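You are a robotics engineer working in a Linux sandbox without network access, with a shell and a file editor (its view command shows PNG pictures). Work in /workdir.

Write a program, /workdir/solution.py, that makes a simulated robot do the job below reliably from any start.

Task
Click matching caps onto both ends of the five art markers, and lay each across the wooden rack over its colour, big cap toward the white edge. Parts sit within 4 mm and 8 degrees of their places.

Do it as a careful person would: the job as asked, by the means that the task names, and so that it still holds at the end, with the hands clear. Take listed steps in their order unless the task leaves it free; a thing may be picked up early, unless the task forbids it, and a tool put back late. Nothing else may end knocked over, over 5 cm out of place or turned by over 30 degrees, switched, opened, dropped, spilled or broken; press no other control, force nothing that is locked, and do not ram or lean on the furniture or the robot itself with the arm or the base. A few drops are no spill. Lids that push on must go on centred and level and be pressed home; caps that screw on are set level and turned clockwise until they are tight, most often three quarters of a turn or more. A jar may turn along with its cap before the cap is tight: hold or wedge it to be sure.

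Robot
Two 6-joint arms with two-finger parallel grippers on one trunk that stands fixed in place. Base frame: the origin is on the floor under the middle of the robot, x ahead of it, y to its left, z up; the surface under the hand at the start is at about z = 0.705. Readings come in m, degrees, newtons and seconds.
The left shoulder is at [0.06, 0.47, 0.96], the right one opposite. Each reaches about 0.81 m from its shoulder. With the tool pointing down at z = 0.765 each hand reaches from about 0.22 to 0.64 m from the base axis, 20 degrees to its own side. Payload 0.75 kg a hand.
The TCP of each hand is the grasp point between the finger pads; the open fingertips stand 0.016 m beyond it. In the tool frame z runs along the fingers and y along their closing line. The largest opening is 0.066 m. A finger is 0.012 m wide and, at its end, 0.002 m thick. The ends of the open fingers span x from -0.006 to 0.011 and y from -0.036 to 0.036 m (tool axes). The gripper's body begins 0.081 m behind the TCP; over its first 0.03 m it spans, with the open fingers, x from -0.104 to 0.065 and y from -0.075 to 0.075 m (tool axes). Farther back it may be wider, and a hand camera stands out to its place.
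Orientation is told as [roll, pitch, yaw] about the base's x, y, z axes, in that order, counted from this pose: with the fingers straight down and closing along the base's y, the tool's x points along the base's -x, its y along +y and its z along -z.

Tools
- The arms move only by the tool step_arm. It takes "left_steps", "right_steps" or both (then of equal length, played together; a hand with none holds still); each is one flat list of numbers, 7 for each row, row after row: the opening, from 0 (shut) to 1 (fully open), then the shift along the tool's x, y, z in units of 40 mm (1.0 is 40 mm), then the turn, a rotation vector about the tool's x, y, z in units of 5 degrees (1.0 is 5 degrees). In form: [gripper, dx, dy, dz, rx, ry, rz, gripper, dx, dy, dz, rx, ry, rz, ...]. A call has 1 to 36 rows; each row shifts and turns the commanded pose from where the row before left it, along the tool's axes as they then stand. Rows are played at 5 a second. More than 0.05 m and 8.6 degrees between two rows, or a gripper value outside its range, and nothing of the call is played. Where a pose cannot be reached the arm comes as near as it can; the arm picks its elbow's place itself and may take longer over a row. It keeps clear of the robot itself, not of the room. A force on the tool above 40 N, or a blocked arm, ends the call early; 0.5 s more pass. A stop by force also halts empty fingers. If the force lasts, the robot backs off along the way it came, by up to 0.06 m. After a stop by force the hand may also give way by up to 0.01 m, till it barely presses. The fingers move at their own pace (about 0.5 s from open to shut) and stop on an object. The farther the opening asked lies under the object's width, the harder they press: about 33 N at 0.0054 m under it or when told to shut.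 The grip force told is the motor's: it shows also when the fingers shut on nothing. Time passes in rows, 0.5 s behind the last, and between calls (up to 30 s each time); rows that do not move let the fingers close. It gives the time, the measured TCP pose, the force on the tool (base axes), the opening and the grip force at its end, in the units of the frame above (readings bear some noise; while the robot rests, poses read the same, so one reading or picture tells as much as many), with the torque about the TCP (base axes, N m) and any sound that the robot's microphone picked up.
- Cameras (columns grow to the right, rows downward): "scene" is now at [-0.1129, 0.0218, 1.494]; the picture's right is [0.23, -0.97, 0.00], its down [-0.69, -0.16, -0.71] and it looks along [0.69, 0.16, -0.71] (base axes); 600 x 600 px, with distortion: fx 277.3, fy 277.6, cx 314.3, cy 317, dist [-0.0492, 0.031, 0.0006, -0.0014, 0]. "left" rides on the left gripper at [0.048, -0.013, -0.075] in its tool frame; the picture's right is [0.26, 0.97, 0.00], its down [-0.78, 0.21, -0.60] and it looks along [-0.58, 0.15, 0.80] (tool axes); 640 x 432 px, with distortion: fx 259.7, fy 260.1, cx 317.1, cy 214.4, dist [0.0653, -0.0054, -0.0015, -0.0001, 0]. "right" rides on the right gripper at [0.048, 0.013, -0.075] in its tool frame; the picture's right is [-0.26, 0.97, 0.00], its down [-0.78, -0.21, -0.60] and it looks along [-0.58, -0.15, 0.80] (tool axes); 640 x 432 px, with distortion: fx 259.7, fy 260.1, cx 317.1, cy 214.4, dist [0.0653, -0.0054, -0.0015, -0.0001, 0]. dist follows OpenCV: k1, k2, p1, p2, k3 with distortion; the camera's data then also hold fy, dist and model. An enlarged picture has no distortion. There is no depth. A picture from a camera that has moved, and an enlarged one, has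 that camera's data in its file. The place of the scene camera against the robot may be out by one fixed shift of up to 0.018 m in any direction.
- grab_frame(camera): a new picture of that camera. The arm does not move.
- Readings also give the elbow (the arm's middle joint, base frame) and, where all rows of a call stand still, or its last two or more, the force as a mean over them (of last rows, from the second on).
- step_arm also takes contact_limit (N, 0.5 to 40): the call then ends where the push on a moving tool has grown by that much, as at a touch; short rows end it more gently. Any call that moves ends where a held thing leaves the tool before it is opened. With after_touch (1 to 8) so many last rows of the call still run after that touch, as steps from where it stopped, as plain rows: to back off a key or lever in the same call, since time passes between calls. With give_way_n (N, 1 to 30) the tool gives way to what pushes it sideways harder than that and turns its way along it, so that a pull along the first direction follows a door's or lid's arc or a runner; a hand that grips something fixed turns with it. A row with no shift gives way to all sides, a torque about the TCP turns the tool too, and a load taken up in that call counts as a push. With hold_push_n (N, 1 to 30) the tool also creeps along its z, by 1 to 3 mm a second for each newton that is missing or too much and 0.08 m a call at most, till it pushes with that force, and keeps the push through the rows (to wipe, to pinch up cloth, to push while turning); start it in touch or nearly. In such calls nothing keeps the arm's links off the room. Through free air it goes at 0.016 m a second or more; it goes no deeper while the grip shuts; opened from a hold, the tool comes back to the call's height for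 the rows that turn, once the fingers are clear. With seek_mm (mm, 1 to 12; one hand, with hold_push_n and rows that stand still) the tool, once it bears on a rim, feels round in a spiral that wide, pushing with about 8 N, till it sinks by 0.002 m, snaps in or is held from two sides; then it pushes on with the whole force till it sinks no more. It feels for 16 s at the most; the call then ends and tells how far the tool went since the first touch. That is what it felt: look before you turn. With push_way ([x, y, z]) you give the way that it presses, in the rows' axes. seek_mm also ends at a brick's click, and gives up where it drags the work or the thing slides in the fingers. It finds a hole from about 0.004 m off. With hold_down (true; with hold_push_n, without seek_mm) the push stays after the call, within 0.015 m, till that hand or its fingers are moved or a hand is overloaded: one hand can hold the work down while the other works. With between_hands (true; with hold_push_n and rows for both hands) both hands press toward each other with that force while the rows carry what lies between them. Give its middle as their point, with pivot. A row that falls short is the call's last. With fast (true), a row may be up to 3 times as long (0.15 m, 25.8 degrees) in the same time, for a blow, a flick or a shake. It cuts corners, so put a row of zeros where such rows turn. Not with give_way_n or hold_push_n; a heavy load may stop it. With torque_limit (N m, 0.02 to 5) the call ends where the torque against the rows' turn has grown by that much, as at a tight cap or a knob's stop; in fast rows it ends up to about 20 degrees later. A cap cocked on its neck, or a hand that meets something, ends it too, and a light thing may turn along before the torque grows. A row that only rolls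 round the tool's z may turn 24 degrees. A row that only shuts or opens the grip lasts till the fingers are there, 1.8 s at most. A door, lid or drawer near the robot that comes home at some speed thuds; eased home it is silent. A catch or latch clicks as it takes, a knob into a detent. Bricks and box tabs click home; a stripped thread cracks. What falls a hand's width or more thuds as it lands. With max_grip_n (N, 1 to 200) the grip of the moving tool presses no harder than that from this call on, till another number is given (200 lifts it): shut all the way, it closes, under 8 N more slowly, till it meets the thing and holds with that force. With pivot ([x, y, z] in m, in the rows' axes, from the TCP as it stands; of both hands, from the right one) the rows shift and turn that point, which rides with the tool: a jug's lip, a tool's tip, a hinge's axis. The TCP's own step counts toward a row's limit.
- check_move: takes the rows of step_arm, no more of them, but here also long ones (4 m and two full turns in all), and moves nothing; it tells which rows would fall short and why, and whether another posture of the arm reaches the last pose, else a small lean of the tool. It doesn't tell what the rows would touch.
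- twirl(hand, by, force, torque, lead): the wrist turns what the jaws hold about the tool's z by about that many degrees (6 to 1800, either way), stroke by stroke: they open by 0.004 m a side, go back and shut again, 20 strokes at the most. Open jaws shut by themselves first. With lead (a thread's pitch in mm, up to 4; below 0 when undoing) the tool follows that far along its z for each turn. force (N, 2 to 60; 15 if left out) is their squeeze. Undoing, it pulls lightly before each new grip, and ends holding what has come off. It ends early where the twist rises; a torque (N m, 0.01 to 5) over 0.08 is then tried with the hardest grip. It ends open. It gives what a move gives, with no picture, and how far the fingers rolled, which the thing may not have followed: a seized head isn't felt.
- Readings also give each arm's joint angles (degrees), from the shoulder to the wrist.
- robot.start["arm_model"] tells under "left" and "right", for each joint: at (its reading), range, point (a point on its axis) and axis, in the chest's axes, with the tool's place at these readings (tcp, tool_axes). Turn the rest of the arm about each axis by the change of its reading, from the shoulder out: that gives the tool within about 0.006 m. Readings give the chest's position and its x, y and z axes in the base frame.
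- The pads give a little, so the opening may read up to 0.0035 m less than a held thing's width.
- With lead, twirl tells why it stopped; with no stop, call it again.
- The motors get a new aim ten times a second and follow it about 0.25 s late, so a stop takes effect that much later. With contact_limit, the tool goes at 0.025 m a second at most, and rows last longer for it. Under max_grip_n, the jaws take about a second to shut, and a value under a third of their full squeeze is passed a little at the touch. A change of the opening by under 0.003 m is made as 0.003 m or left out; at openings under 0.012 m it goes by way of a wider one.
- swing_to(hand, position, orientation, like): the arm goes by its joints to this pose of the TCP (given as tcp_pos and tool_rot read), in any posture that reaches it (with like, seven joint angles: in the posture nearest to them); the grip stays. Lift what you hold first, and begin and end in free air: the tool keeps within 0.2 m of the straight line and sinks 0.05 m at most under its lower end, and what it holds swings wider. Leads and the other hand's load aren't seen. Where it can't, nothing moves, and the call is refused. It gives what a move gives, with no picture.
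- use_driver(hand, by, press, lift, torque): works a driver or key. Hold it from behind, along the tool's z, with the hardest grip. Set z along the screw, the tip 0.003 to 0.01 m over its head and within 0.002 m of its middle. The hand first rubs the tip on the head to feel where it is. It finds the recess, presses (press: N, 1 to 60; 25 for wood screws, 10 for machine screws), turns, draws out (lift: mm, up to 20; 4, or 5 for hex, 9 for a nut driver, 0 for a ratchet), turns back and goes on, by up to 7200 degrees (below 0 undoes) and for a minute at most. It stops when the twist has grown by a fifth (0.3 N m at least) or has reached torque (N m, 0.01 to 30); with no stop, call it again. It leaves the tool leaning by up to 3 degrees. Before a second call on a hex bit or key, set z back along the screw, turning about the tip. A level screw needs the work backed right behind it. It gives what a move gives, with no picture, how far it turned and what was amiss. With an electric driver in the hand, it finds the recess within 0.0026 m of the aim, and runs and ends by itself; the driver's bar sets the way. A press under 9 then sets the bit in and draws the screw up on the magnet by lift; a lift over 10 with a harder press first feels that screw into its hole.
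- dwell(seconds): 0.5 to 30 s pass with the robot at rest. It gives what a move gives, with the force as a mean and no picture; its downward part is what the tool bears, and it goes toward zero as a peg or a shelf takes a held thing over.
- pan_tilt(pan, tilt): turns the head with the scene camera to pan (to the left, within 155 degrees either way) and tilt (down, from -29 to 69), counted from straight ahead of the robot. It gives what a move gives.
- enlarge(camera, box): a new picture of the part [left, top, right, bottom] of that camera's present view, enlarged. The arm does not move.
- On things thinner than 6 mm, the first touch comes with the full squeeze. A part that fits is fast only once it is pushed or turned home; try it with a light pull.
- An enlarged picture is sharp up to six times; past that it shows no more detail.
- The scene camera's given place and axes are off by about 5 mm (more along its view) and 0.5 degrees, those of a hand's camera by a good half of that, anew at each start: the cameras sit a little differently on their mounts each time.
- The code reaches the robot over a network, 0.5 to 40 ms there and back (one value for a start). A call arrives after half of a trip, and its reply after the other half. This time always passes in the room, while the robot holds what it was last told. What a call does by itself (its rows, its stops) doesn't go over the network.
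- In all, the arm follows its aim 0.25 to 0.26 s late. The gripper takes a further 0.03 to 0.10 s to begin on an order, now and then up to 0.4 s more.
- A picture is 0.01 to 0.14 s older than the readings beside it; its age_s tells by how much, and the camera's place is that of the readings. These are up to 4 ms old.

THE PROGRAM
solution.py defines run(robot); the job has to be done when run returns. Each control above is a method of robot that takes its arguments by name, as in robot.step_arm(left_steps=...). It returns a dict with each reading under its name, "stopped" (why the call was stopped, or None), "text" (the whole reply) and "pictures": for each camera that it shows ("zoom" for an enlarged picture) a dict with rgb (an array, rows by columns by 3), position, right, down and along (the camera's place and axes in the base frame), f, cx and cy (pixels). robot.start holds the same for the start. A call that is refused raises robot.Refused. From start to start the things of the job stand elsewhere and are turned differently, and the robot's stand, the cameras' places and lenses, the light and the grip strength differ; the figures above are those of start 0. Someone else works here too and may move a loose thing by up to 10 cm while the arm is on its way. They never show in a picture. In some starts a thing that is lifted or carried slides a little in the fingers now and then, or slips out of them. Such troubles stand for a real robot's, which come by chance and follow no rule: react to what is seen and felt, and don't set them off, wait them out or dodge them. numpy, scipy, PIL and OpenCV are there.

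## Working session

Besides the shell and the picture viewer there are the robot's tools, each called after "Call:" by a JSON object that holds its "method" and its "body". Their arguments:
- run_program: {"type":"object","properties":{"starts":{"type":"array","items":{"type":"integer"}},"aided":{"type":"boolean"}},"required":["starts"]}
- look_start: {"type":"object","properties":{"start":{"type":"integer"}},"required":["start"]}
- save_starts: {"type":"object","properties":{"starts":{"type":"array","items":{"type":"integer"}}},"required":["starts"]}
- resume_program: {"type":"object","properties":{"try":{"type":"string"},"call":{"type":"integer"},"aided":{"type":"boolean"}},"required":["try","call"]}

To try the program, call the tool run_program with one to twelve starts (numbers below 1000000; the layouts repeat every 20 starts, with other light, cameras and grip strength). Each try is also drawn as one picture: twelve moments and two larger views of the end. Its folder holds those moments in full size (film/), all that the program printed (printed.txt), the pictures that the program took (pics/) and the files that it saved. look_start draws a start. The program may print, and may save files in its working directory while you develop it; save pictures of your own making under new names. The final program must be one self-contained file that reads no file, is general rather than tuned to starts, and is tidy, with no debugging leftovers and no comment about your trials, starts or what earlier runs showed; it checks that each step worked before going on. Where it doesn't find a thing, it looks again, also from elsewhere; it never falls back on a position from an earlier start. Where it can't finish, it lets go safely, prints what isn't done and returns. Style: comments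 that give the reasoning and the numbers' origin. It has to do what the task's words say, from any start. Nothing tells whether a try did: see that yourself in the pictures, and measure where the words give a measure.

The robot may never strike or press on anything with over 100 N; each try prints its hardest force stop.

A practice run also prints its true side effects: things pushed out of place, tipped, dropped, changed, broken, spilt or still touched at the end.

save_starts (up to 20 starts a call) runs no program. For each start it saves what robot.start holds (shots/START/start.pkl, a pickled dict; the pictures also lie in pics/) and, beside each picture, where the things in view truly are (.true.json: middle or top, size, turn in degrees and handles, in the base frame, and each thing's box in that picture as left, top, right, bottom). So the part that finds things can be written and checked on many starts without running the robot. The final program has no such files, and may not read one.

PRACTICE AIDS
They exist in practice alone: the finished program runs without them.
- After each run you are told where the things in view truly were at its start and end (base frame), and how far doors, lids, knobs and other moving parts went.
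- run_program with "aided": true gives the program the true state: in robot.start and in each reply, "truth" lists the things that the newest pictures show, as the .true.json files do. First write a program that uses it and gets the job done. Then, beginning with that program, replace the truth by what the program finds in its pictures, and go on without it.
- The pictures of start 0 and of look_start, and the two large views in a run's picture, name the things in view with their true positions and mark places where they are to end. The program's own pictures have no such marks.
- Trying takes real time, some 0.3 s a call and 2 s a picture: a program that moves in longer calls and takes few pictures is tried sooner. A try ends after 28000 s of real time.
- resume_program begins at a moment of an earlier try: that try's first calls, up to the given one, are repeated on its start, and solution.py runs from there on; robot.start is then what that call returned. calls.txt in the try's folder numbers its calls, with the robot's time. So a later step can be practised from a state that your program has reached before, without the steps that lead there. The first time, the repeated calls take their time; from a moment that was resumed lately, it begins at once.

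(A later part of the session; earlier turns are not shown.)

```bash
cd /workdir; sed -n 860,1400p sol.py; cat dbg.py; cat ed.py
```

```text
                arm.grip = nudged(arm.grip, fit.x[part[arm.holds]])
        trace('observe', fit, part, shapes, owners)
        own = {thing: np.array([owner is thing for owner in owners]) for thing in owners}
        return poses(fit.x), {thing: fit.hits[k].sum() / max(fit.tried[k].sum(), 30) for thing, k in own.items()}

    def sight(self, arm, thing):
        """Where a lying thing is, by the wrist camera."""
        view = self.wrist_view(arm)
        at, share = self.observe([view], [arm])
        eye = self.camera(arm.side)
        if thing.play is ADRIFT:
            ray = thing.pose[:3, 3] - self.head[:3, 3]
            heights = MAT + (REST[thing.kind] + np.array([-9, 0, 8, 16])) * MM - thing.pose[2, 3]
            share[thing], at[thing] = max((thing.match(view, eye, shift(*ray * h / ray[2]) @ thing.pose, (12, 8, 5, 3))
                                           for h in heights), key=first)
            if share[thing] > CLOSE[thing.kind]:
                thing.pose = at[thing]
        trace('sight', str(thing), round(share.get(thing, 0), 2), thing in at and between(thing.pose, at[thing]) / UNITS)
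        for cap in self.caps.values():
            if share.get(cap, 0) > 0.6 and cap is not arm.holds and not cap.mouth_seen:
                cap.find_mouth(view, inv(eye) @ at[cap])
        if share.get(thing, 0) < CLOSE[thing.kind]:
            raise Trouble(f'the {thing} is not where it was')
        return at[thing]

    # ------------------------------------------------------------ planning

    def strain(self, arm, H, opening=None, target=None):
        """How awkward a hand pose is: about 1 is fine, over 10 isn't to be tried."""
        q = arm.solve(H, exact=False)
        if q is None or q[2] < 27 * DEG or arm.room(q) < 5 * DEG:
            return np.inf
        strain = max(46 - q[2] / DEG, 0) ** 2 / 100 + max(15 - arm.room(q) / DEG, 0) ** 2 / 50
        if opening is not None:
            points = apply(H, hand_points(opening))
            near = [thing.distance(points) for thing in self.lying()
                    if thing is not target and norm(thing.pose[:3, 3] - H[:3, 3]) < 0.25]
            gap = min(near + [points[-25:, 2].min() - MAT - 15 * MM]) / MM
            strain += max(4 - gap, 0) ** 2 / 4
        return strain

    def grasps(self, arm, thing):
        """Ways to take a lying thing, as (strain, grip, roll)."""
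        found = []
        for way in (1, -1) if thing.kind == 'marker' else (1,):
            for tilt in np.arange(-35, 36, 5) * DEG:
                options = []
                for roll in np.arange(-25, 26, 5) * DEG:
                    grip = grip_for(thing.kind, way, tilt, roll)
                    strain = self.strain(arm, hand_at(thing.pose, grip, roll), 2 * RADIUS[thing.kind] + 10, thing)
                    options.append((strain + (tilt / (25 * DEG)) ** 2 + (roll / (13 * DEG)) ** 2, grip, roll))
                found.append(min(options, key=first))
        return sorted(found, key=first)

    def berth(self, arm, place, grip, target=None):
        """The easiest roll for laying a held thing at a place, as (strain, roll)."""
        return min((self.strain(arm, hand_at(place, grip, roll), 23, target) + (roll / (25 * DEG)) ** 2, roll)
                   for roll in np.arange(-35, 36, 5) * DEG)

    # ------------------------------------------------------------ handling

    def peek(self, arm, thing):
        """Look at a thing and its neighbours from beyond one end; at a cap, until it is clear which end is open."""
        def strain(H):
            return self.strain(arm, H) + 10 * (1 + H[2, 2])
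        stations = [min((hand_at(thing.pose, grip_for(thing.kind, way, tilt * DEG), roll * DEG) @ shift(z=-0.1)
                         for roll in range(-40, 41, 10)), key=strain) for way in (1, -1) for tilt in (-20, -35)]
        arm.opening = FULL_OPEN
        for H in sorted(stations, key=strain):
            if strain(H) < np.inf:
                self.move({arm: H}, rest=1)
                self.sight(arm, thing)
                if thing.mouth_seen or thing.kind == 'marker':
                    return
        raise Trouble(f'the {thing} cannot be seen well enough')

    def pick(self, arm, thing, grip, roll):
        arm.opening = 2 * RADIUS[thing.kind] + 10
        above = hand_at(thing.pose, grip, roll) @ shift(z=-0.035)
        self.move({arm: shift(z=0.02) @ above @ shift(z=-0.02)})
        self.move({arm: above}, rest=1)
        H = hand_at(self.sight(arm, thing), grip, roll)
        self.move({arm: H @ shift(z=-8 * MM)}, speed=10 * MM)
        self.settle(arm, H, (1.5, 2, 0.8))
        arm.holds, arm.grip = thing, grip
        if thing.kind == 'marker':
            self.rack.has.discard(thing.colour)
        self.jaws(arm, 0)
        self.move({arm: shift(z=0.06) @ H}, speed=15 * MM, rest=1)
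        self.observe([self.wrist_view(arm)], [arm])

    def hover(self, arm, place, roll):
        self.make_room(self.other(arm))
        self.move({arm: hand_at(shift(z=0.055) @ place, arm.grip, roll)})
        self.move({arm: hand_at(shift(z=0.035) @ place, arm.grip, roll)}, rest=1)

    def put(self, arm, place, roll):
        self.move({arm: hand_at(shift(z=12 * MM) @ place, arm.grip, roll)}, speed=12 * MM)
        self.settle(arm, hand_at(shift(z=6 * MM) @ place, arm.grip, roll), (2, 2, 3))
        self.settle(arm, hand_at(shift(z=1 * MM) @ place, arm.grip, roll), (1.5, 1.5, 1.2))
        arm.holds.pose, arm.holds.play = place, ON_MAT
        self.let_go(arm)

    def lay_down(self, arm):
        """Lay what a hand holds on a free spot of the mat that suits the arm which needs it next."""
        thing, (low, high), options = arm.holds, self.mat, []
        taker = self.right if thing.kind in END else self.left if len(thing.has) < 2 else self.other(arm)
        for x, y, yaw in product(np.linspace(low[0], high[0], 9), np.linspace(low[1], high[1], 21), range(0, 360, 45)):
            place = shift(x, y, MAT + REST[thing.kind] * MM) @ turn(z=yaw * DEG)
            points = apply(place, thing.axis(9))
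            overhang = np.maximum(low - points, points - high)[:, :2].max()
            gap = min(other.distance(points) for other in self.lying())
            if overhang < 10 * MM and gap > 12 * MM:
                strain = sum(self.strain(user, hand_at(place, grip, 0)) / 4
                             for user, grip in ((arm, arm.grip), (taker, grip_for(thing.kind, 1, 0))))
                options.append((min(strain, 9) + max(35 - gap / MM, 0) ** 2 / 50 + norm(place[:3, 3] - arm.hand()[:3, 3]), place))
        strain, roll, place = min(((rank + strain, roll, place) for rank, place in sorted(options, key=first)[:20]
                                   for strain, roll in [self.berth(arm, place, arm.grip)]), key=first, default=(np.inf, 0, 0))
        trace('lay_down', str(thing), len(options), strain, roll / DEG, strain < np.inf and place[:3, 3])
        if strain == np.inf:
            raise Trouble(f'there is no room to lay the {thing} down')
        self.hover(arm, place, roll)
        self.observe([self.wrist_view(arm)], [arm])
        self.put(arm, place, roll)
        self.make_room(arm)

    def empty_hands(self):
        for arm in self.arms:
            if arm.holds:
                self.lay_down(arm)

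    def shelve(self, arm):
        marker = arm.holds
        place = self.rack.pose @ slot(marker.colour)
        strain, roll = self.berth(arm, place, arm.grip)
        trace('shelve', arm.side, strain, roll / DEG)
        if strain > HARD:
            self.lay_down(arm)
            raise Trouble(f'the {marker} cannot be put on the rack with this grasp')
        self.hover(arm, place, roll)
        place = self.sight(arm, self.rack) @ slot(marker.colour)
        self.rack.has.add(marker.colour)
        self.put(arm, place, roll)

    # ------------------------------------------------------------ capping

    def offset(self, left=None, right=None):
        """The cap's mouth against the marker's end: gap to home, two shifts and two tilts."""
        kind = self.right.holds.kind
        end = self.left.hand(left) @ self.left.grip @ seat(kind)
        mouth = inv(end) @ self.right.hand(right) @ self.right.grip @ shift(HALF[kind] * MM)
        return np.r_[mouth[:3, 3], -mouth[1:3, 0]]

    def advance(self, gap, stray=1.8):
        """Bring the cap onto the marker's axis at this gap (mm); tell whether it got there."""
        scale = np.array([0.3 * MM, 0.1 * MM, 0.1 * MM, 0.2 * DEG, 0.2 * DEG])
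        for _ in range(4):
            self.correct(self.arms, lambda left, right: (self.offset(left, right) - [gap * MM, 0, 0, 0, 0]) / scale)
            off = self.offset() / MM
            trace('advance', gap, off[:3], self.offset()[3:] / DEG)
            if abs(off[0] - gap) < 2.5 and norm(off[1:3]) < stray:
                return True
        return off[0] - gap < 4

    def watch(self):
        end = self.left.hand() @ self.left.grip @ seat(self.right.holds.kind)
        views = [self.wrist_view(arm) for arm in self.arms] + [self.close_up(end[:3, 3])]
        self.observe(views, self.arms)
        trace('watch', self.offset()[:3] / MM, self.offset()[3:] / DEG)

    def meeting(self, kind, yaw, left_grip, right_grip):
        end = shift(*MEETING) @ turn(z=yaw)
        return {self.left: end @ turn(x=-48 * DEG) @ inv(seat(kind)) @ inv(left_grip),
                self.right: end @ turn(x=45 * DEG) @ shift((NIB[kind] + 25 + HALF[kind]) * MM) @ turn(z=np.pi) @ inv(right_grip)}

    def meet(self):
        kind = self.right.holds.kind
        options = [(yaw, self.meeting(kind, yaw * DEG, self.left.grip, self.right.grip)) for yaw in range(-30, 31, 10)]
        yaw, hands = min(options, key=lambda o: (o[0] / 20) ** 2 + sum(self.strain(arm, H) for arm, H in o[1].items()))
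        trace('meet', yaw)
        self.move({arm: shift(0, 0.07 * arm.outward, 0.02) @ H for arm, H in hands.items()})
        self.move(hands, speed=12 * MM)
        for arm, H in hands.items():
            self.settle(arm, H, (4, 4, 4))
        self.advance(NIB[kind] + 15, 4)

    def slide_on(self):
        kind = self.right.holds.kind
        self.advance(NIB[kind] + 7)
        self.watch()
        self.advance(NIB[kind] + 4, 1.2)
        for gaps in (np.linspace(NIB[kind] + 1, NIB[kind] - 5, 3), np.linspace(NIB[kind] - 6, GUIDE[kind], 5)):
            if not all(self.advance(gap) for gap in gaps):
                return False
            self.watch()
        return True

    def press(self):
        """Push cap and marker together, ever harder, until they click."""
        end = self.left.hand() @ self.left.grip @ seat(self.right.holds.kind)
        start, per_newton = {arm: arm.aim.copy() for arm in self.arms}, {}
        for arm in self.arms:
            push = end[:3, 0] * arm.outward
            per_newton[arm] = arm.chain(arm.q)[1].T @ np.r_[push, np.cross(end[:3, 3] - arm.hand()[:3, 3], push)] / arm.STIFFNESS
        for force in range(2, 36, 2):
            self.drive({arm: start[arm] + per_newton[arm] * force for arm in self.arms}, speed=3 * MM, rest=1)
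            trace('press', force, self.offset()[:3] / MM, self.offset()[3:] / DEG, self.reply['left_contact_force'], self.reply['right_contact_force'])
            if self.clicked or (force >= 10 and self.offset()[0] > 4 * MM):
                break
        if not self.clicked and self.offset()[0] < 2 * MM:
            self.drive({arm: arm.q + arm.sag - per_newton[arm] * 6 for arm in self.arms}, speed=8 * MM, rest=2)
            self.clicked = self.offset()[0] < 3 * MM
            trace('pull', self.offset()[:3] / MM)
        self.drive({arm: arm.q + arm.sag for arm in self.arms}, speed=8 * MM, rest=1)
        return self.clicked

    def click(self):
        """Put the cap in the right hand on the marker in the left. Both hands then hold the marker."""
        left, right = self.arms
        marker, cap = left.holds, right.holds
        self.meet()
        outward = (left.hand() @ left.grip @ seat(cap.kind))[:3, 0]
        self.clicked = False
        try:
            for _ in range(3):
                if self.slide_on() and self.press():
                    break
                trace('retry', self.offset() / UNITS[:5])
                for gap in np.linspace(self.offset()[0] / MM, NIB[cap.kind] + 7, 4)[1:]:
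                    self.advance(gap, 4)
        except Trouble as trouble:
            print(trouble)
        if self.clicked:
            marker.has.add(cap.kind)
            if right.holds:
                right.holds, right.grip = marker, marker_in(cap.kind, right.grip)
            return
        self.move({right: shift(*outward * 0.045) @ right.hand()}, speed=6 * MM)
        if left.holds and right.holds:
            cap.mouth_seen = False
            self.recover()
            self.empty_hands()
        raise Trouble(f'the {cap} has not clicked on')

    # ------------------------------------------------------------ the job

    def fetch(self, arm, thing, later=lambda grip: 0):
        """Pick a thing up with the grasp that is easiest now and later."""
        self.make_room(self.other(arm))
        if not arm.knows_fingers or thing.play is ADRIFT or (thing.kind in END and not thing.mouth_seen):
            self.peek(arm, thing)
        strain, grip, roll = min(((now + min(later(grip), HARD), grip, roll) for now, grip, roll in self.grasps(arm, thing)), key=first)
        trace('plan', str(thing), arm.side, round(strain, 1), 'tilt', round(np.arcsin(grip[2, 0]) / DEG), 'way', round(grip[0, 0]), 'roll', round(roll / DEG))
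        if strain == np.inf:
            raise Trouble(f'the {thing} is out of reach')
        self.pick(arm, thing, grip, roll)

    def relay(self, arm, thing):
        """Where the other arm reaches a thing much better, let it bring the thing over. Tell whether it did."""
        helper, strain = self.other(arm), self.grasps(arm, thing)[0][0]
        if strain < 12 or strain < self.grasps(helper, thing)[0][0] + 8:
            return False
        self.empty_hands()
        self.fetch(helper, thing)
        self.lay_down(helper)
        return True

    def finish(self, marker):
        """Take one marker from whatever state it is in to the rack."""
        left, right = self.arms
        caps = [self.caps[kind, marker.colour] for kind in END if kind not in marker.has]
        for thing in [self.rack, marker] + caps:
            if thing in self.loose() and not thing.seen:
                self.search(thing)
        for arm, needs in ((left, [marker]), (right, caps or [marker])):
            if arm.holds and arm.holds not in needs:
                return self.lay_down(arm)
            if caps and any(self.relay(arm, thing) for thing in needs if thing is not arm.holds):
                return
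        place = self.rack.pose @ slot(marker.colour)

        def by_barrel(arm, grip):
            return self.berth(arm, place, grip, marker)[0]

        def by_cap(cap, grip):
            return HANDOVER + by_barrel(right, marker_in(cap.kind, grip))
        if not (caps or left.holds or right.holds):
            arm = min(self.arms, key=lambda arm: min(now + min(by_barrel(arm, grip), HARD) for now, grip, _ in self.grasps(arm, marker)))
            self.fetch(arm, marker, lambda grip: by_barrel(arm, grip))
        if caps and not right.holds:
            for cap in caps:
                if not cap.mouth_seen:
                    self.make_room(left)
                    self.peek(right, cap)
        ease = {cap: np.inf if cap is right.holds else min(now + by_cap(cap, grip) for now, grip, _ in self.grasps(right, cap))
                for cap in caps}
        caps.sort(key=lambda cap: (cap is not right.holds, -ease[cap]))
        if caps and not left.holds:
            self.fetch(left, marker, lambda grip: min(by_barrel(left, grip), ease[caps[-1]]))
        for cap in caps:
            stay = by_barrel(left, left.grip) if cap is caps[-1] else 0
            if not right.holds:
                self.fetch(right, cap, lambda grip: min(stay, by_cap(cap, grip)) if stay > HANDOVER else 0)
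            self.click()
            if not (left.holds and right.holds):
                raise Trouble(f'one hand has lost the {marker}')
            self.let_go(left if stay > HANDOVER + by_barrel(right, right.grip) else right)
        self.shelve(left if left.holds else right)

    def recover(self):
        """Bring both hands up into free air, and make the robot's aim known again by an absolute move."""
        if self.left.holds and self.left.holds is self.right.holds:
            self.let_go(self.right)
        for arm in self.arms:
            if not arm.holds and arm.hand()[2, 3] < 0.82:
                self.let_go(arm)
            H = arm.hand()
            if H[2, 3] < 0.77:
                self.move({arm: shift(z=0.79 - H[2, 3]) @ H}, speed=12 * MM)
        self.make_room(*self.arms)
        for arm in self.arms:
            self.swing(arm, self.aside(arm))

    def todo(self):
        return [marker for marker in self.markers if self.misfit(marker) > 0.85]

    def work(self):
        for arm in self.arms:
            self.swing(arm, self.aside(arm))
        self.call('pan_tilt', pan=0, tilt=53)
        self.rounds = dict.fromkeys(self.markers, 0)
        self.loop()

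    def loop(self):
        rounds, shaken = self.rounds, False
        for _ in range(6 * ROUNDS):
            try:
                if shaken:
                    self.recover()
                shaken = False
                self.survey()
                trace('checkpoint', self)
                todo = [marker for marker in self.todo() if rounds[marker] < ROUNDS]
                if not todo:
                    return self.empty_hands()
                marker = max(todo, key=self.urgency)
                rounds[marker] += 1
                self.finish(marker)
            except (Trouble, self.robot.Refused) as trouble:
                print(f'{trouble}: looking again')
                shaken = True

    def urgency(self, marker):
        """What is in hand comes first, then the far slots, so that the arm never leans over a marker that is done."""
        held = any(arm.holds and arm.holds.colour == marker.colour for arm in self.arms)
        return held, norm((self.rack.pose @ slot(marker.colour))[:3, 3] - self.left.points[1]) if self.rack.seen else 0


def run(robot):
    job = Job(robot)
    job.work()
    for marker in job.todo():
        print(f'not done: the {marker}')
import sol, pickle, cv2, numpy as np, os, time
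from sol import *
np.set_printoptions(precision=2,suppress=True,linewidth=250)
class Dbg:
    def __init__(s,draw=True):
        s.out=open('out.txt','w'); s.log=[]; s.n=0; s.npic=0; s.draw=draw; os.makedirs('fits',exist_ok=True); sol.trace=s; sol.print=lambda *a:(s.p('PRINT',*a),print(*a))
    def p(s,*a): print(f'[{s.n}]',*a,file=s.out,flush=True)
    def __call__(s,kind,*a):
        if kind=='call':
            j,c=a; s.n+=1; r=j.reply
            s.log.append(dict(n=s.n,kind='call',r={k:v for k,v in r.items() if k not in('pictures','truth')},aim={x.side:x.aim.copy() for x in j.arms},q={x.side:x.q.copy() for x in j.arms}))
            if r['stopped']: s.p('STOPPED',r['stopped'],extra(r))
            for k in r:
                if k=='heard': s.p('SOUND',r[k])
        elif kind=='picture':
            j,cam,pic,r=a; s.n+=1
            s.log.append(dict(n=s.n,kind='pic',cam=cam,pic={k:v for k,v in pic.items() if k!='rgb'},truth=r.get('truth'),hand={x.side:x.hand() for x in j.arms},eye={x.side:x.eye for x in j.arms},grip={x.side:x.grip for x in j.arms}))
        elif kind=='settle': s.p('settle',a[0].side,a[1],a[2][:3]/MM,a[2][3:]/DEG)
        elif kind=='observe':
            f,part,shapes,owners=a; sd=np.sqrt(np.diag(f.cov)); o=[]
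            for k,sl in part.items():
                n=sl.stop-sl.start; u=np.r_[[MM]*3,[DEG]*3][:n]
                if isinstance(k,Arm): o.append(f'{k.side} {f.x[sl]/u} ')
                if n==5: o.append(f'<{k}> {f.x[sl]/u} '+' '.join(f'{sh[0].camera[0]}{h}/{t}' for sh,w,h,t in zip(shapes,owners,f.hits,f.tried) if w is k))
            s.p('obs',*o,'hits',f.hits.sum(),f.tried.sum())
        elif kind=='checkpoint': s.check(a[0]); s.p('misfit',np.array([a[0].misfit(m) for m in a[0].markers]))
        elif kind=='locate':
            j,t,sh,at=a
            if at is None: s.p('locate',t,'NONE')
            else:
                mv=None if t.pose is None else between(t.pose,at)/UNITS
                s.p('locate' if (mv is None or len(sh)>1 or abs(mv).max()>4 or not t.seen) else 'same',t,np.round(sh,2),t.seen,at[:3,3]/MM,'moved',mv)
        elif kind=='fit':
            if s.draw and len(a[0])>1 and len(a[3].x)!=6: s.drawn=1; draw(f'fits/{s.n:03d}',*a)
        else: s.p(kind,*a)
    def check(s,job):
        r=job.robot; job.robot=None; pickle.dump(job,open(f'ck{s.n}.pkl','wb')); job.robot=r; s.p('CHECKPOINT')
    def resume(s,robot,run,n):
        j=pickle.load(open(f'/workdir/runs/{run}/ck{n}.pkl','rb')); j.robot=robot; s.n=n; return j
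    def save(s,job): pickle.dump(dict(log=s.log,arms=job.arms,lying=job.lying(),head=job.head),open('log.pkl','wb'))
def draw(name,shapes,Ts,found,fit=None,sc=1.5):
    views=list({id(x[0]):x[0] for x in shapes}.values())
    for k,v in enumerate(views):
        im=cv2.resize(v.raw[...,::-1],None,fx=sc,fy=sc,interpolation=cv2.INTER_CUBIC).copy()
        for (vv,ed,col),T,f in zip(shapes,Ts,found):
            if vv is not v: continue
            X=apply(T,ed(inv(T)[:3,3])[:,:3])
            for p in v.pixel(X[X[:,2]>0.02]):
                if np.abs(p).max()<5000: cv2.circle(im,tuple(np.round((p+.5)*sc-.5).astype(int)),1,(255,255,0),-1)
            for p in f[1]: cv2.circle(im,tuple(np.round((p+.5)*sc-.5).astype(int)),1,(0,0,255) if col!='red' else (0,255,255),-1)
        cv2.imwrite(name+('' if k==0 else f'_{k}')+'.jpg',im,[1,90])
def true_things(truth):
    tr={t['name']:t for t in truth}; out=[]
    def ly(t,yaw,z): return pose(rot([0,0,yaw*DEG]),[*t['centre'][:2],z])
    for c in HUE:
        t=tr.get(f'{c} art marker')
        if t: out.append(Thing('marker',c,ly(t,t['yaw']-5+180,.7215)@shift(-0.0175)))
        for k in('big','small'):
            t=tr.get(f'{k} {c} art marker cap')
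            if t: out.append(Thing(k,c,ly(t,t['yaw']+(180 if k=='small' else 0),MAT+(.008 if k=='big' else .007))))
    t=tr['wooden marker rack']; out.append(Thing('rack',None,ly(t,t['yaw'],.724)@shift(-.007)))
    return out

import json
def load_pic(f):
    p=json.load(open(f[:-4]+'.json')); p['rgb']=cv2.imread(f)[...,::-1].copy(); return p

def rel(j,kind=None):
    L,R=j.arms; kind=R.holds.kind; M=L.hand()@L.grip@turn(z=(kind=='small')*np.pi); C=R.hand()@R.grip@shift(HALF[kind]*MM)@turn(z=np.pi)
    p=apply(inv(M),C[:3,3]); a=M[:3,:3].T@C[:3,0]; B=R.hand()[:3,:3].T@M[:3,:3]
    return f'x {p[0]/MM:.1f} lat {(B@[0,p[1],p[2]])[1:]/MM} ang {(B@[0,a[1],a[2]])[1:]/DEG} gL {L.grip[:3,3]/MM} gR {R.grip[:3,3]/MM} pitch {L.grip[2,0]/DEG:.1f} {R.grip[2,0]/DEG:.1f}'
def extra(r): return [l for l in r['text'].split('\n') if not l.startswith(('left','right','chest','head','clock'))]

import glob
class Replay:
    """Feeds the logged replies of a run up to call N, then goes on with the live robot (if any)."""
    def __init__(s,robot,run,n0,N):
        s.live,s.n,s.N=robot,n0,N
        s.log={e['n']:e for e in pickle.load(open(f'/workdir/runs/{run}/log.pkl','rb'))['log']}
        pn=[n for n,e in s.log.items() if e['kind']=='pic']
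        F=[f for f in sorted(glob.glob(f'/workdir/runs/{run}/pics/*.png'),key=lambda f:int(f.split('/')[-1].split('_')[0])) if not f.split('/')[-1].startswith('000')]
        s.files=dict(zip(pn,F[len(F)-len(pn):])); s.Refused=robot.Refused if robot else KeyError
    def __getattr__(s,name):
        def f(**k):
            s.n+=1
            if s.n>s.N:
                if s.live is None: raise StopIteration
                return getattr(s.live,name)(**k)
            e=s.log[s.n]
            assert (e['kind']=='pic')==(name in('enlarge','grab_frame')),(s.n,name)
            if e['kind']=='call': return e['r']
            return {'pictures':{'x':{**e['pic'],'rgb':cv2.imread(s.files[s.n])[...,::-1].copy()}},'truth':e['truth']}
        return f
def replay(d,robot,run,N):
    n0=max(n for n in (int(f.split('/ck')[-1][:-4]) for f in glob.glob(f'/workdir/runs/{run}/ck*.pkl')) if n<=N)
    return d.resume(Replay(robot,run,n0,N),run,n0)
class Done(Exception): pass
class Ed:
    def __init__(s,f='sol.py'): s.f=f; s.s=open(f).read()
    def rep(s,a,b,n=1):
        assert s.s.count(a)==n,(a,s.s.count(a)); s.s=s.s.replace(a,b)
    def cut(s,a,b,new):
        i=s.s.index(a); j=s.s.index(b,i) if b else len(s.s); s.s=s.s[:i]+new+s.s[j:]
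    def save(s): open(s.f,'w').write(s.s)
```

View /workdir/start0/pics/000_scene.png

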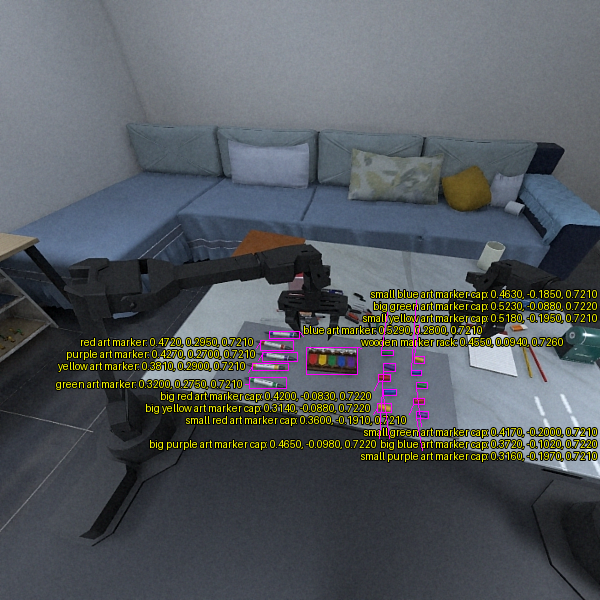

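```bash
cd /workdir; cat lg.sh lq.py pc.py tp.py ts.py exp1.py; ls runs; ls runs/018_start1 | head -40; nproc; free -g
```

```text
#!/bin/bash
# lg.sh run from to [all]
f=runs/$1/out.txt; pat='\] (advance|obs|press|mouth|same|settle|watch|CHECK|fingers|meet|level)'; [ -n "$4" ] && pat="$4"
awk -v a=${2:-0} -v b=${3:-99999} '{n=substr($1,2,length($1)-2)+0; if(n>=a&&n<=b)print}' $f | grep -v -E "$pat" | sed -e 's/  */ /g' -e 's/\[ /[/g' | cut -c1-${W:-200}
import sys,pickle
from dbg import *
L=pickle.load(open(f'runs/{sys.argv[1]}/log.pkl','rb'))['log']; side=sys.argv[4]
for e in L:
    if int(sys.argv[2])<=e['n']<=int(sys.argv[3]) and e['kind']=='call':
        r=e['r']; print(e['n'],r['clock'],np.array(r[side+'_tcp_pos'])*1000,np.array(r[side+'_tool_rot']).round(0),(e['q'][side]/DEG).round(0),r[side+'_gripper_width'],np.array(r[side+'_contact_force']).round(0),r['stopped'] and 'STOP',r.get('heard',''))
# pc.py run out cols scale n... : montage of the pictures taken at these calls
import sys,pickle,glob,cv2,numpy as np
run,out,cols,sc=sys.argv[1],sys.argv[2],int(sys.argv[3]),float(sys.argv[4])
calls=[l.split() for l in open(f'runs/{run}/calls.txt')]
pn=[int(c[0]) for c in calls if c[3] in('enlarge','grab_frame')]
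F=sorted(glob.glob(f'runs/{run}/pics/*.png'),key=lambda f:int(f.split('/')[-1].split('_')[0]))
F=[f for f in F if not f.split('/')[-1].startswith('000')]
def files():
    return dict(zip(pn,F[len(F)-len(pn):]))
if __name__=='__main__':
    M=files(); ims=[]
    for a in sys.argv[5:]:
        n=max(k for k in M if k<=int(a.rstrip('f')))
        im=cv2.imread(f'runs/{run}/fits/{n:03d}.jpg') if a.endswith('f') else cv2.imread(M[n])
        s=sc*432/im.shape[0]; im=cv2.resize(im,None,fx=s,fy=s,interpolation=cv2.INTER_AREA if s<1 else cv2.INTER_CUBIC); cv2.putText(im,str(n),(4,16),0,.55,(0,255,255),2); ims.append(im)
    w=max(i.shape[1] for i in ims); h=max(i.shape[0] for i in ims); R=-(-len(ims)//cols); o=np.zeros((R*h,cols*w,3),np.uint8)
    for k,i in enumerate(ims): o[k//cols*h:k//cols*h+i.shape[0],k%cols*w:k%cols*w+i.shape[1]]=i
    cv2.imwrite(out,o); print(len(F),len(pn))
import sys,json,time
from dbg import *
import sol
class Rb: pass
def job(st):
    r=Rb(); r.start=pickle.load(open(f'shots/{st}/start.pkl','rb')); j=Job(r)
    th=json.load(open(f'shots/{st}/pics/000_scene.true.json'))['things']
    T={str(t):t for t in true_things(th)}; yaw0={str(t):t.pose[:3,:3] for t in true_things(json.load(open('shots/0/pics/000_scene.true.json'))['things'])}
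    for t in j.loose():
        if str(t) in T:
            t.pose,t.seen=T[str(t)].pose,True
            if t.kind!='rack': t.pose[:3,:3]=yaw0[str(t)]
    return j
if __name__=='__main__':
  for st in map(int,sys.argv[1:]):
    j=job(st); L,R=j.arms; o=[]; t0=time.time()
    caps=[round(j.grasps(R,c)[0][0],1) for c in j.caps.values() if c.seen]
    todo=[m for m in j.markers if m.seen]
    up=lambda m:norm((j.rack.pose@slot(m.colour))[:3,3]-L.points[1])
    for m in sorted(todo,key=up,reverse=True):
        place=j.rack.pose@slot(m.colour); m.has={'big','small'}
        g=j.grasps(L,m); opts=[(s+j.berth(L,place,grip,m)[0],s,grip,j.berth(L,place,grip,m)[1]) for s,grip,roll in g]; b=min(opts,key=first)
        rr=[]
        for k in END:
            c=j.caps[k,m.colour]
            if not c.seen: continue
            gs=j.grasps(R,c); rr.append(min(s-gs[0][0]+j.berth(R,place,j.by_cap(k,grip),m)[0] for s,grip,roll in gs if s<99) if gs[0][0]<99 else 99); 
        o.append(f'{m.colour[0]} L{b[0]:.1f}(t{np.arcsin(b[2][2,0])/DEG:.0f} r{b[3]/DEG:.0f}) R{g[0][0]+min(rr):.1f}')
        m.pose=place
        for k in END: j.caps[k,m.colour].seen=False
    print(st,'capmax',max(caps),'|',' | '.join(o),flush=True)
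import sys,glob,time
from dbg import *
import sol
def tr(kind,*a):
    if kind in('level','fingers','sight'): print(' ',kind,*a)
    if kind=='mouth': print('   ',*a,end=';')
    if kind=='observe': f=a[0]; print('  obs',f.x[:6]/UNITS,f.hits.sum(),f.tried.sum())
sol.trace=tr
class Fake:
    def __init__(s,run):
        s.log=pickle.load(open(f'runs/{run}/log.pkl','rb')); s.pics=[load_pic(f) for f in sorted(glob.glob(f'runs/{run}/pics/*.png'))[4:]]
        s.start=pickle.load(open(f'shots/{run.split("start")[1]}/start.pkl','rb')); z=s.pics; z[1],z[2]=z[2],z[1]
    def enlarge(s,**k): return {'pictures':{'x':s.pics.pop(0)}}
    grab_frame=enlarge
for st in map(int,sys.argv[1:]):
    r=Fake(f'016_start{st}'); j=Job(r); j.make_room=lambda *a:0; print('start',st); t0=time.time(); j.survey()
    T={str(t):t for t in r.log['lying']}; E=np.array([t.pose[:3,3]-T[str(t)].pose[:3,3] for t in j.lying()])/MM
    print('  n',len(E),'rack',E[0],rotvec(j.rack.pose[:3,:3].T@turn(z=np.arctan2(j.rack.pose[1,0],j.rack.pose[0,0]))[:3,:3])/DEG,'markers',E[1:6].mean(0),'caps',E[6:].mean(0),E[6:].std(0),round(time.time()-t0,1))
    last=None
    for e in r.log['log']:
        if e['kind']=='call': last=e['r']
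        elif e['cam']!='scene':
            for a in j.arms: a.read(last)
            a=j.arms[SIDES.index(e['cam'])]
            for c in j.caps.values(): c.mouth_seen=False
            try: j.sight(a,j.rack)
            except Trouble: pass
    print('  mouths y',[int(np.sign(c.pose[1,0])) for c in j.caps.values()])
from dbg import *
def ramp(j,d,top=32,stop_on_snap=True,lo=2):
    kind=j.right.holds.kind
    end=j.left.hand()@j.left.grip@seat(kind); start={a:a.aim.copy() for a in j.arms}; pn={}
    for a in j.arms:
        push=end[:3,0]*a.outward
        pn[a]=a.chain(a.q)[1].T@np.r_[push,np.cross(end[:3,3]-a.hand()[:3,3],push)]/a.STIFFNESS
    j.clicked=False; base=None; o=[]
    try:
      for f in list(range(lo,16,3))+list(range(16,top+1)):
        j.drive({a:start[a]+pn[a]*f for a in j.arms},speed=3*MM,rest=1)
        x=j.offset()[0]/MM; o.append(f"{f}:{x:.1f}/{(j.reply['right_contact_force'][0]-j.reply['left_contact_force'][0])/2:.0f}{'S' if j.reply.get('heard') else ''}")
        if f>=10 and base is None: base=x
        if (j.clicked and stop_on_snap) or (base is not None and x<base-3.5): break
    except Trouble as t: o.append('STOP')
    d.p('RAMP',' '.join(o))
    j.drive({a:a.q+a.sag for a in j.arms},speed=8*MM,rest=1)
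    return j.clicked
def look(j,d,tag):
    g=[a.grip.copy() for a in j.arms]; j.watch()
    d.p('LOOK',tag,'dL',between(g[0],j.left.grip)/UNITS,'dR',between(g[1],j.right.grip)/UNITS,'off',j.offset()/UNITS[:5],'w',j.left.width,j.right.width)
def regrip(j,arm,D,close=True):
    thing=arm.holds; at=arm.hand()@arm.grip; H=arm.hand()@D; arm.holds=None
    j.jaws(arm,24); j.settle(arm,H,(1.5,1.5,1.5)); arm.holds=thing; arm.grip=inv(arm.hand())@at; arm.grip[1,3]=0
    j.jaws(arm,0)
def go(robot,run,N,body):
    d=Dbg(); j=replay(d,robot,run,N); old=Job.press
    def press(self):
        if d.n<N: return old(self)
        body(self,d); raise Done
    Job.press=press
    try:
        j.finish(max(j.todo(),key=j.urgency))
    except Done: pass
    finally: d.save(j)
def body(j,d):
    ramp(j,d); look(j,d,'plain')
    regrip(j,j.right,shift(0.003,0,0.012)); look(j,d,'regripped R')
    s=ramp(j,d); look(j,d,'deep R')
    regrip(j,j.left,shift(0,0,0.012)); look(j,d,'regripped L')
    s=ramp(j,d,stop_on_snap=False); look(j,d,'deep both')

def poke(j,d,tilt=24):
    R=j.right; cap=R.holds; at=R.hand()@R.grip; R.holds=None
    # cap pose in the hand: end face centre on the leading tip edge
    g=shift(7.45*MM,0,15.5*MM)@turn(y=-tilt*DEG)@turn(x=np.pi)@shift(HALF[cap.kind]*MM)
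    d.p('poke grip',g[:3,0],R.grip[:3,0],g[:3,2],R.grip[:3,2])
    j.jaws(R,26)
    j.settle(R,at@shift(-0.012)@inv(g),(2,2,2)); j.jaws(R,0)
    R.grip=g; R.holds=cap; R.width=20
    rd=Arm.read
    def read(self,r):
        rd(self,r)
        if self.side=='right': self.width=max(self.width,20)
    Arm.read=read
    j.advance(6,1); j.advance(3,1)
def body2(j,d):
    for k in range(2):
        s=ramp(j,d); look(j,d,'plain')
        if s: break
        x=j.offset()[0]
        j.right.grip=j.right.grip@shift(x-0.9*MM)
        regrip(j,j.right,shift(x-0.9*MM,0,0)); look(j,d,'regripped R')
    j.right.grip=j.right.grip@shift(j.offset()[0]-0.5*MM)
    poke(j,d); j.picture('scene',(0,0.05),0.36)
    ramp(j,d,top=34,stop_on_snap=False); j.picture('scene',(0,0.05),0.36); j.picture('left'); j.picture('right')

def ramp2(j,d,bias,sign=1,dither=0):
    kind=j.right.holds.kind
    end=j.left.hand()@j.left.grip@seat(kind); start={a:a.aim.copy() for a in j.arms}
    def dq(a,F):
        push=end[:3,:3]@F*a.outward
        return a.chain(a.q)[1].T@np.r_[push,np.cross(end[:3,3]-a.hand()[:3,3],push)]/a.STIFFNESS
    j.clicked=False; base=None; o=[]; o0=None
    for k,f in enumerate([2,4,7,10]+list(range(11,30)) if sign>0 else range(2,30,2)):
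        F=np.array([sign,*bias])*f
        if dither and f>=10:
            for w in ((1,0),(0,1),(-1,0),(0,-1)):
                if not j.clicked: j.drive({a:start[a]+dq(a,F+dither*np.array([0,*w])) for a in j.arms},speed=8*MM)
        if not j.clicked: j.drive({a:start[a]+dq(a,F) for a in j.arms},speed=3*MM,rest=1)
        off=j.offset()/UNITS[:5]; x=off[0]
        if sign<0:
            if x>4: break
            continue
        if f==7: base=x; o0=off
        if j.clicked or (base is not None and x<base-2.2): break
        last=off
    if sign>0: d.p('RAMP',bias,dither,'F',f,'snap',j.clicked,'at7',o0,'drift',last-o0)
    else: d.p('PULL',f,round(x,1),j.reply.get('heard'))
    j.drive({a:a.q+a.sag for a in j.arms},speed=8*MM,rest=1)
    return j.clicked
def body3(j,d):
    b=0.2
    for bias,di in [((0,0),0),((b,0),0),((-b,0),0),((0,b),0),((0,-b),0),((0,0),3),((0,0),0),((b,0),0),((-b,0),0),((0,b),0),((0,-b),0),((0,0),3)]:
        ramp2(j,d,bias,dither=di); ramp2(j,d,(0,0),-1); j.watch(); j.advance(10); j.watch()
        d.p('GRIP',j.left.grip[:3,3]/MM,j.left.grip[2,0]/DEG,j.right.grip[:3,3]/MM,j.right.grip[2,0]/DEG)
        j.advance(9,0.8)

def lean(j,d,t,extra):
    kind=j.right.holds.kind
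    for arm in (j.right,j.left):
        thing=arm.holds; at=arm.hand()@arm.grip
        if arm is j.right: at=j.left.hand()@j.left.grip@seat(kind)@shift(HALF[kind]*MM)@turn(z=np.pi); at=pose((arm.hand()@arm.grip)[:3,:3],at[:3,3])
        F=turn(z=np.pi*(arm is j.left and kind=='small'))
        g=grip_for(thing.kind,np.sign(arm.grip[0,0]),0); g[2,3]-=1.5*MM
        rel=F@turn(y=t*DEG)@inv(F)@inv(g); g=inv(rel)
        roll=min((extra,-extra),key=lambda r:-(at@turn(x=r*DEG)@rel)[2,2]) if extra else 0
        H=at@turn(x=roll*DEG)@rel
        arm.holds=None; j.jaws(arm,26); j.move({arm:arm.hand()@shift(z=-0.03)},speed=8*MM)
        j.move({arm:H@shift(z=-0.03)},speed=8*MM); j.move({arm:H@shift(z=-0.008)},speed=6*MM); j.settle(arm,H,(1.5,1.2,1))
        arm.holds=thing; arm.grip=g; j.jaws(arm,0); j.watch()
        d.p('LEAN',arm.side,arm.q/DEG,arm.grip[2,0]/DEG,j.offset()/UNITS[:5],arm.width)
def body4(j,d):
    ramp(j,d,top=34,stop_on_snap=False)
    if not j.clicked:
        j.watch(); lean(j,d,0,0); ramp(j,d,top=34,stop_on_snap=False)
    lean(j,d,25,7); ramp(j,d,top=34,stop_on_snap=False); j.watch()
    ramp2(j,d,(0,0),-1); j.watch(); j.advance(30); j.watch(); j.advance(20); j.advance(10); j.watch(); ramp(j,d,top=34,stop_on_snap=False); j.watch()
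002_start1
003_start0
004_start0
005_start0
005_start4
005_start7
006_start0
007_start0
008_start0
009_start0
010_start0
011_start0
012_start0
013_start0
014_start0
015_start0
016_start0
016_start1
016_start2
016_start3
016_start4
016_start5
016_start6
016_start7
016_start8
016_start9
017_start0
018_start1
018_start11
018_start12
018_start13
018_start15
018_start17
018_start3
018_start5
018_start6
018_start9
019_start3
020_start12
021_start12
022_start12
calls.txt
ck141.pkl
ck171.pkl
ck304.pkl
ck329.pkl
ck452.pkl
ck574.pkl
ck6.pkl
ck695.pkl
ck719.pkl
ck744.pkl
film
film.png
fits
log.pkl
out.txt
pics
printed.txt
solution.py
2
               total        used        free      shared  buff/cache   available
Mem:               3           0           3           0           0           3
Swap:              0           0           0
```

```bash
cd /workdir; ./lg.sh 018_start11 440 760 | head -90; echo ======; cat runs/018_start11/printed.txt | head -30
```

```text
[451] SOUND snap
[456] plan big blue cap right 4.1 tilt -5 way 1 roll 0
[459] sight big blue cap 0.92 [-0.29 -0.32 0. -0. -0.01 -0.5 ]
[502] SOUND snap
[506] shelve right 1.4305449209098215 -14.999999999999998
[511] sight rack 0 False
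[511] PRINT the rack is not where it was: looking again
[517] locate yellow marker [0.71 0.6 0.43] True [472.87 -90.87 740.69] moved [1.19 -1.63 0. -0. 0.01 0.34]
[517] locate green marker [0.66 0.66 0.43] True [497.66 -70.47 741.36] moved [-2.65 -1.5 -0. -0. 0. 0.43]
[517] misfit [0.63 0.5 0.76 inf inf]
[517] shelve right 1.6038579129328108 -14.999999999999998
[520] sight rack 0 False
[520] PRINT the rack is not where it was: looking again
[526] locate rack [0.03 0.61 0.61 0.17] True [491.6 -99.12 723.71] moved [-18.6 23.83 -3.41 0.99 1.16 5.08]
[526] locate yellow marker [0.1 0.6 0.48] True [486.92 -147.12 721.5 ] moved [-26.3 8.45 -14.64 0.56 0.61 0.11]
[526] locate green marker [0.03 0.31 0.28] False [502.41 -139.15 721.5 ] moved [-33.44 24.56 -14.72 0.56 0.61 0.94]
[526] misfit [0.35 6.91 inf inf inf]
[526] shelve right 0.3796712436384922 -14.999999999999998
[529] sight rack 0 False
[529] PRINT the rack is not where it was: looking again
[535] locate rack [0.57 0.55 0.53] True [491.67 -99.38 723.85] moved [-0.22 0.16 0.14 -0.16 -0.75 0.48]
[535] locate red marker [0.71 0.62 0.41] True [450.15 -148.58 736.2 ] moved [2.61 0.18 0. 0. 0.02 -0.1 ]
[535] locate yellow marker [0.92] True [476.96 -146.69 732.69] moved [8.07 5.86 11.19 0. 2.6 -2.38]
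[535] locate green marker [0.04 0.56 0.37] True [501.45 -140.58 721.5 ] moved [-33.58 26.28 -14.7 0.55 0.63 -0.57]
[535] misfit [0.65 5.61 10.6 inf inf]
[535] shelve right 0.37174092791533725 -14.999999999999998
[538] sight rack 0 False
[538] PRINT the rack is not where it was: looking again
[544] locate rack [0.57 0.54 0.54] True [491.59 -99.39 723.94] moved [0.05 0.06 0.1 -0.04 -0.15 0.09]
[544] locate red marker [0.71 0.64 0.4 ] True [450.13 -148.6 736.26] moved [2.7 0.13 0. 0. 0.02 -0.23]
[544] locate yellow marker [0.96] True [469.87 -145.22 741.87] moved [5.9 3.52 9.47 0. -1.17 0.32]
[544] locate green marker [0.66 0.62 0.4 ] True [502.58 -141.07 720.66] moved [-1.19 -0.34 -0.84 0. 1.12 -0.41]
[544] misfit [0.68 5.06 10.79 inf inf]
[544] shelve right 0.3707729846752984 -14.999999999999998
[547] sight rack 0 False
[547] PRINT the rack is not where it was: looking again
[553] locate rack [0.57 0.55 0.54] True [491.44 -99.36 724.1 ] moved [0.14 0.06 0.15 0.02 -0.02 -0.05]
[553] locate red marker [0.7 0.64 0.41] True [450.01 -148.57 736.44] moved [2.63 0.13 0. 0. 0.02 -0.19]
[553] locate yellow marker [0.95] True [465.07 -144.06 747.87] moved [4.25 2.24 6.1 0. -0.74 0.29]
[553] locate green marker [0.66 0.62 0.4 ] True [503.23 -141.2 719.86] moved [-0.57 -0.31 -0.81 0. 0.09 -0.05]
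[553] misfit [0.66 5.03 10.89 inf inf]
[553] shelve right 0.36859964329125616 -14.999999999999998
[556] sight rack 0 False
[556] PRINT the rack is not where it was: looking again
[562] locate rack [0.58 0.55 0.39] True [491.17 -99.43 724.34] moved [0.18 0.22 0.24 -0.07 -0.05 0.11]
[562] locate red marker [0.6 0.47 0.33] True [455.75 -153.02 736.4 ] moved [-4.68 -0.14 0.01 0. 0.02 -0.2 ]
[562] locate yellow marker [0.86] True [467.51 -144.78 756.16] moved [-2.43 -1.04 8.27 0. -1.82 3.13]
[562] locate green marker [0.54 0.31 0.23] False [501.53 -140.98 721.75] moved [1.41 0.92 1.92 0. 0.23 -0.01]
[562] misfit [1.17 4.92 inf inf inf]
[562] shelve right 0.36624677692738067 -14.999999999999998
[565] sight rack 0 False
[565] PRINT the rack is not where it was: looking again
[571] locate rack [0.58 0.53 0.53] True [491.03 -99.39 724.53] moved [0.15 0.05 0.19 0.1 -0.03 0.02]
[571] locate red marker [0.77] True [455.37 -152.9 736.71] moved [-4.42 -0.04 0.01 0. 0.01 -0.22]
[571] locate green marker [0.56 0.54 0.28] True [501.31 -140.93 722. ] moved [1.6 1.02 2.17 -0. 0.14 0.02]
[571] misfit [1.1 5.48 10.71 inf inf]
[571] shelve right 0.3664448591791038 -14.999999999999998
[574] sight rack 0 False
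[574] PRINT the rack is not where it was: looking again
[580] locate rack [0.57 0.53 0.53] True [490.87 -99.34 724.72] moved [0.15 0.06 0.18 0.05 -0.03 -0.02]
[580] locate red marker [0.7 0.61 0.4 ] True [454.92 -152.78 736.95] moved [-4.15 0.09 0. 0. 0.02 -0.11]
[580] locate yellow marker [0.98] True [466.26 -149.47 757.44] moved [-4.33 1.18 -2.57 -0. -0.21 -0.98]
[580] locate green marker [0.67 0.64 0.38] True [501.13 -140.78 722.36] moved [0.22 0. 0.36 -0. 0.02 0.12]
[580] misfit [1.04 6.15 10.69 inf inf]
[580] shelve right 0.3656408967554558 -14.999999999999998
[583] sight rack 0 False
[583] PRINT the rack is not where it was: looking again
[589] locate rack [0.6 0.58 0.57] True [489.87 -100.37 724.77] moved [0.16 1.42 0.07 0.11 0.08 0.55]
[589] locate red marker [0.41 0.6 0.43] True [474.46 -163.27 721.5 ] moved [-26.02 -4.64 -15.07 0.57 1.56 -0.61]
[589] locate yellow marker [0.95] True [470.45 -153.5 759.52] moved [-5.74 0.48 2.22 -0. 0.16 0.46]
[589] locate green marker [0.61 0.58 0.28] True [499.73 -141.87 723.49] moved [0.36 1.73 1.15 0. -0.08 0.7 ]
[589] misfit [6.61 6.71 10.67 inf inf]
[589] shelve right 0.36099200450007574 -14.999999999999998
[592] sight rack 0 False
[592] PRINT the rack is not where it was: looking again
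[598] locate rack [0.53 0.51 0.06 0.19] True [489.83 -100.37 724.93] moved [0.04 0.02 0.15 0.13 -0. 0.03]
[598] locate red marker [0.8] True [466.59 -160.66 730. ] moved [7.8 2.79 8.5 0. 1.99 -0.43]
[598] locate green marker [0.6 0.57 0.28] True [498.93 -141.69 724.48] moved [0.71 0.36 1. 0. -0.12 0.05]
[598] misfit [4.52 6.79 10.58 inf inf]
[598] lay_down blue marker 351 0.2596438963534875 0.0 [0.34 -0.01 0.72]
[613] locate rack [0.53 0.49 0.05 0.2 ] True [489.56 -100.28 725.18] moved [0.28 0.09 0.24 0.02 -0.08 0.03]
[613] locate red marker [0.81] True [461.03 -159.12 737.13] moved [5.06 2.25 7.32 0. -0.84 0.23]
[613] locate green marker [0.59 0.57 0.28] True [498.67 -141.63 724.79] moved [0.24 0.12 0.31 0. -0.03 0. ]
[613] misfit [3.16 6.84 10.58 44.24 inf]
[616] sight red marker 0.69 [0. 0. 0. 0. 0. 0.]
[616] plan red marker right 0.4 tilt 0 way 1 roll 0
[619] sight red marker 0.65 [0. 0. 0. 0. 0. 0.]
[627] shelve right 0.0 0.0
[630] sight rack 0.6 [-0.26 1.47 -1.08 -0.33 1.28 0.37]
[642] locate rack [0.57 0.53 0.53] True [487.75 -102.32 725.3 ] moved [0.2 2.72 0.14 -0.16 0.08 0.22]
======
the rack is not where it was: looking again
the rack is not where it was: looking again
the rack is not where it was: looking again
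the rack is not where it was: looking again
the rack is not where it was: looking again
the rack is not where it was: looking again
the rack is not where it was: looking again
the rack is not where it was: looking again
the rack is not where it was: looking again
the rack is not where it was: looking again
the yellow marker is not in the hand: looking again
the red marker is not where it was: looking again
out of reach: looking again
stopped in row 4 (right hand): the force on the tool passed its limit at 40 N (the readings are from after the stop); the commanded pose is now the measured one: looking again
stopped in row 2 (right hand): the force on the tool passed its limit at 40 N (the readings are from after the stop); the commanded pose is now the measured one: looking again
the yellow marker is not in the hand: looking again
stopped in row 36 (right hand): the force on the tool passed its limit at 40 N (the readings are from after the stop); the commanded pose is now the measured one: looking again
stopped in row 36 (right hand): the force on the tool passed its limit at 40 N (the readings are from after the stop); the commanded pose is now the measured one: looking again
stopped in row 36 (right hand): the force on the tool passed its limit at 40 N (the readings are from after the stop); the commanded pose is now the measured one: looking again
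stopped in row 36 (right hand): the force on the tool passed its limit at 40 N (the readings are from after the stop); the commanded pose is now the measured one: looking again
stopped in row 36 (right hand): the force on the tool passed its limit at 40 N (the readings are from after the stop); the commanded pose is now the measured one: looking again
stopped in row 36 (right hand): the force on the tool passed its limit at 40 N (the readings are from after the stop); the commanded pose is now the measured one: looking again
stopped in row 36 (right hand): the force on the tool passed its limit at 40 N (the readings are from after the stop); the commanded pose is now the measured one: looking again
the green marker is not where it was: looking again
the green marker is not where it was: looking again
the green marker is not where it was: looking again
the rack is not where it was: looking again
stopped in row 2 (right hand): the force on the tool passed its limit at 40 N (the readings are from after the stop); the commanded pose is now the measured one: looking again
stopped in row 2 (right hand): the force on the tool passed its limit at 40 N (the readings are from after the stop); the commanded pose is now the measured one: looking again
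stopped in row 5 (right hand): the force on the tool passed its limit at 40 N (the readings are from after the stop); the commanded pose is now the measured one: looking again
```

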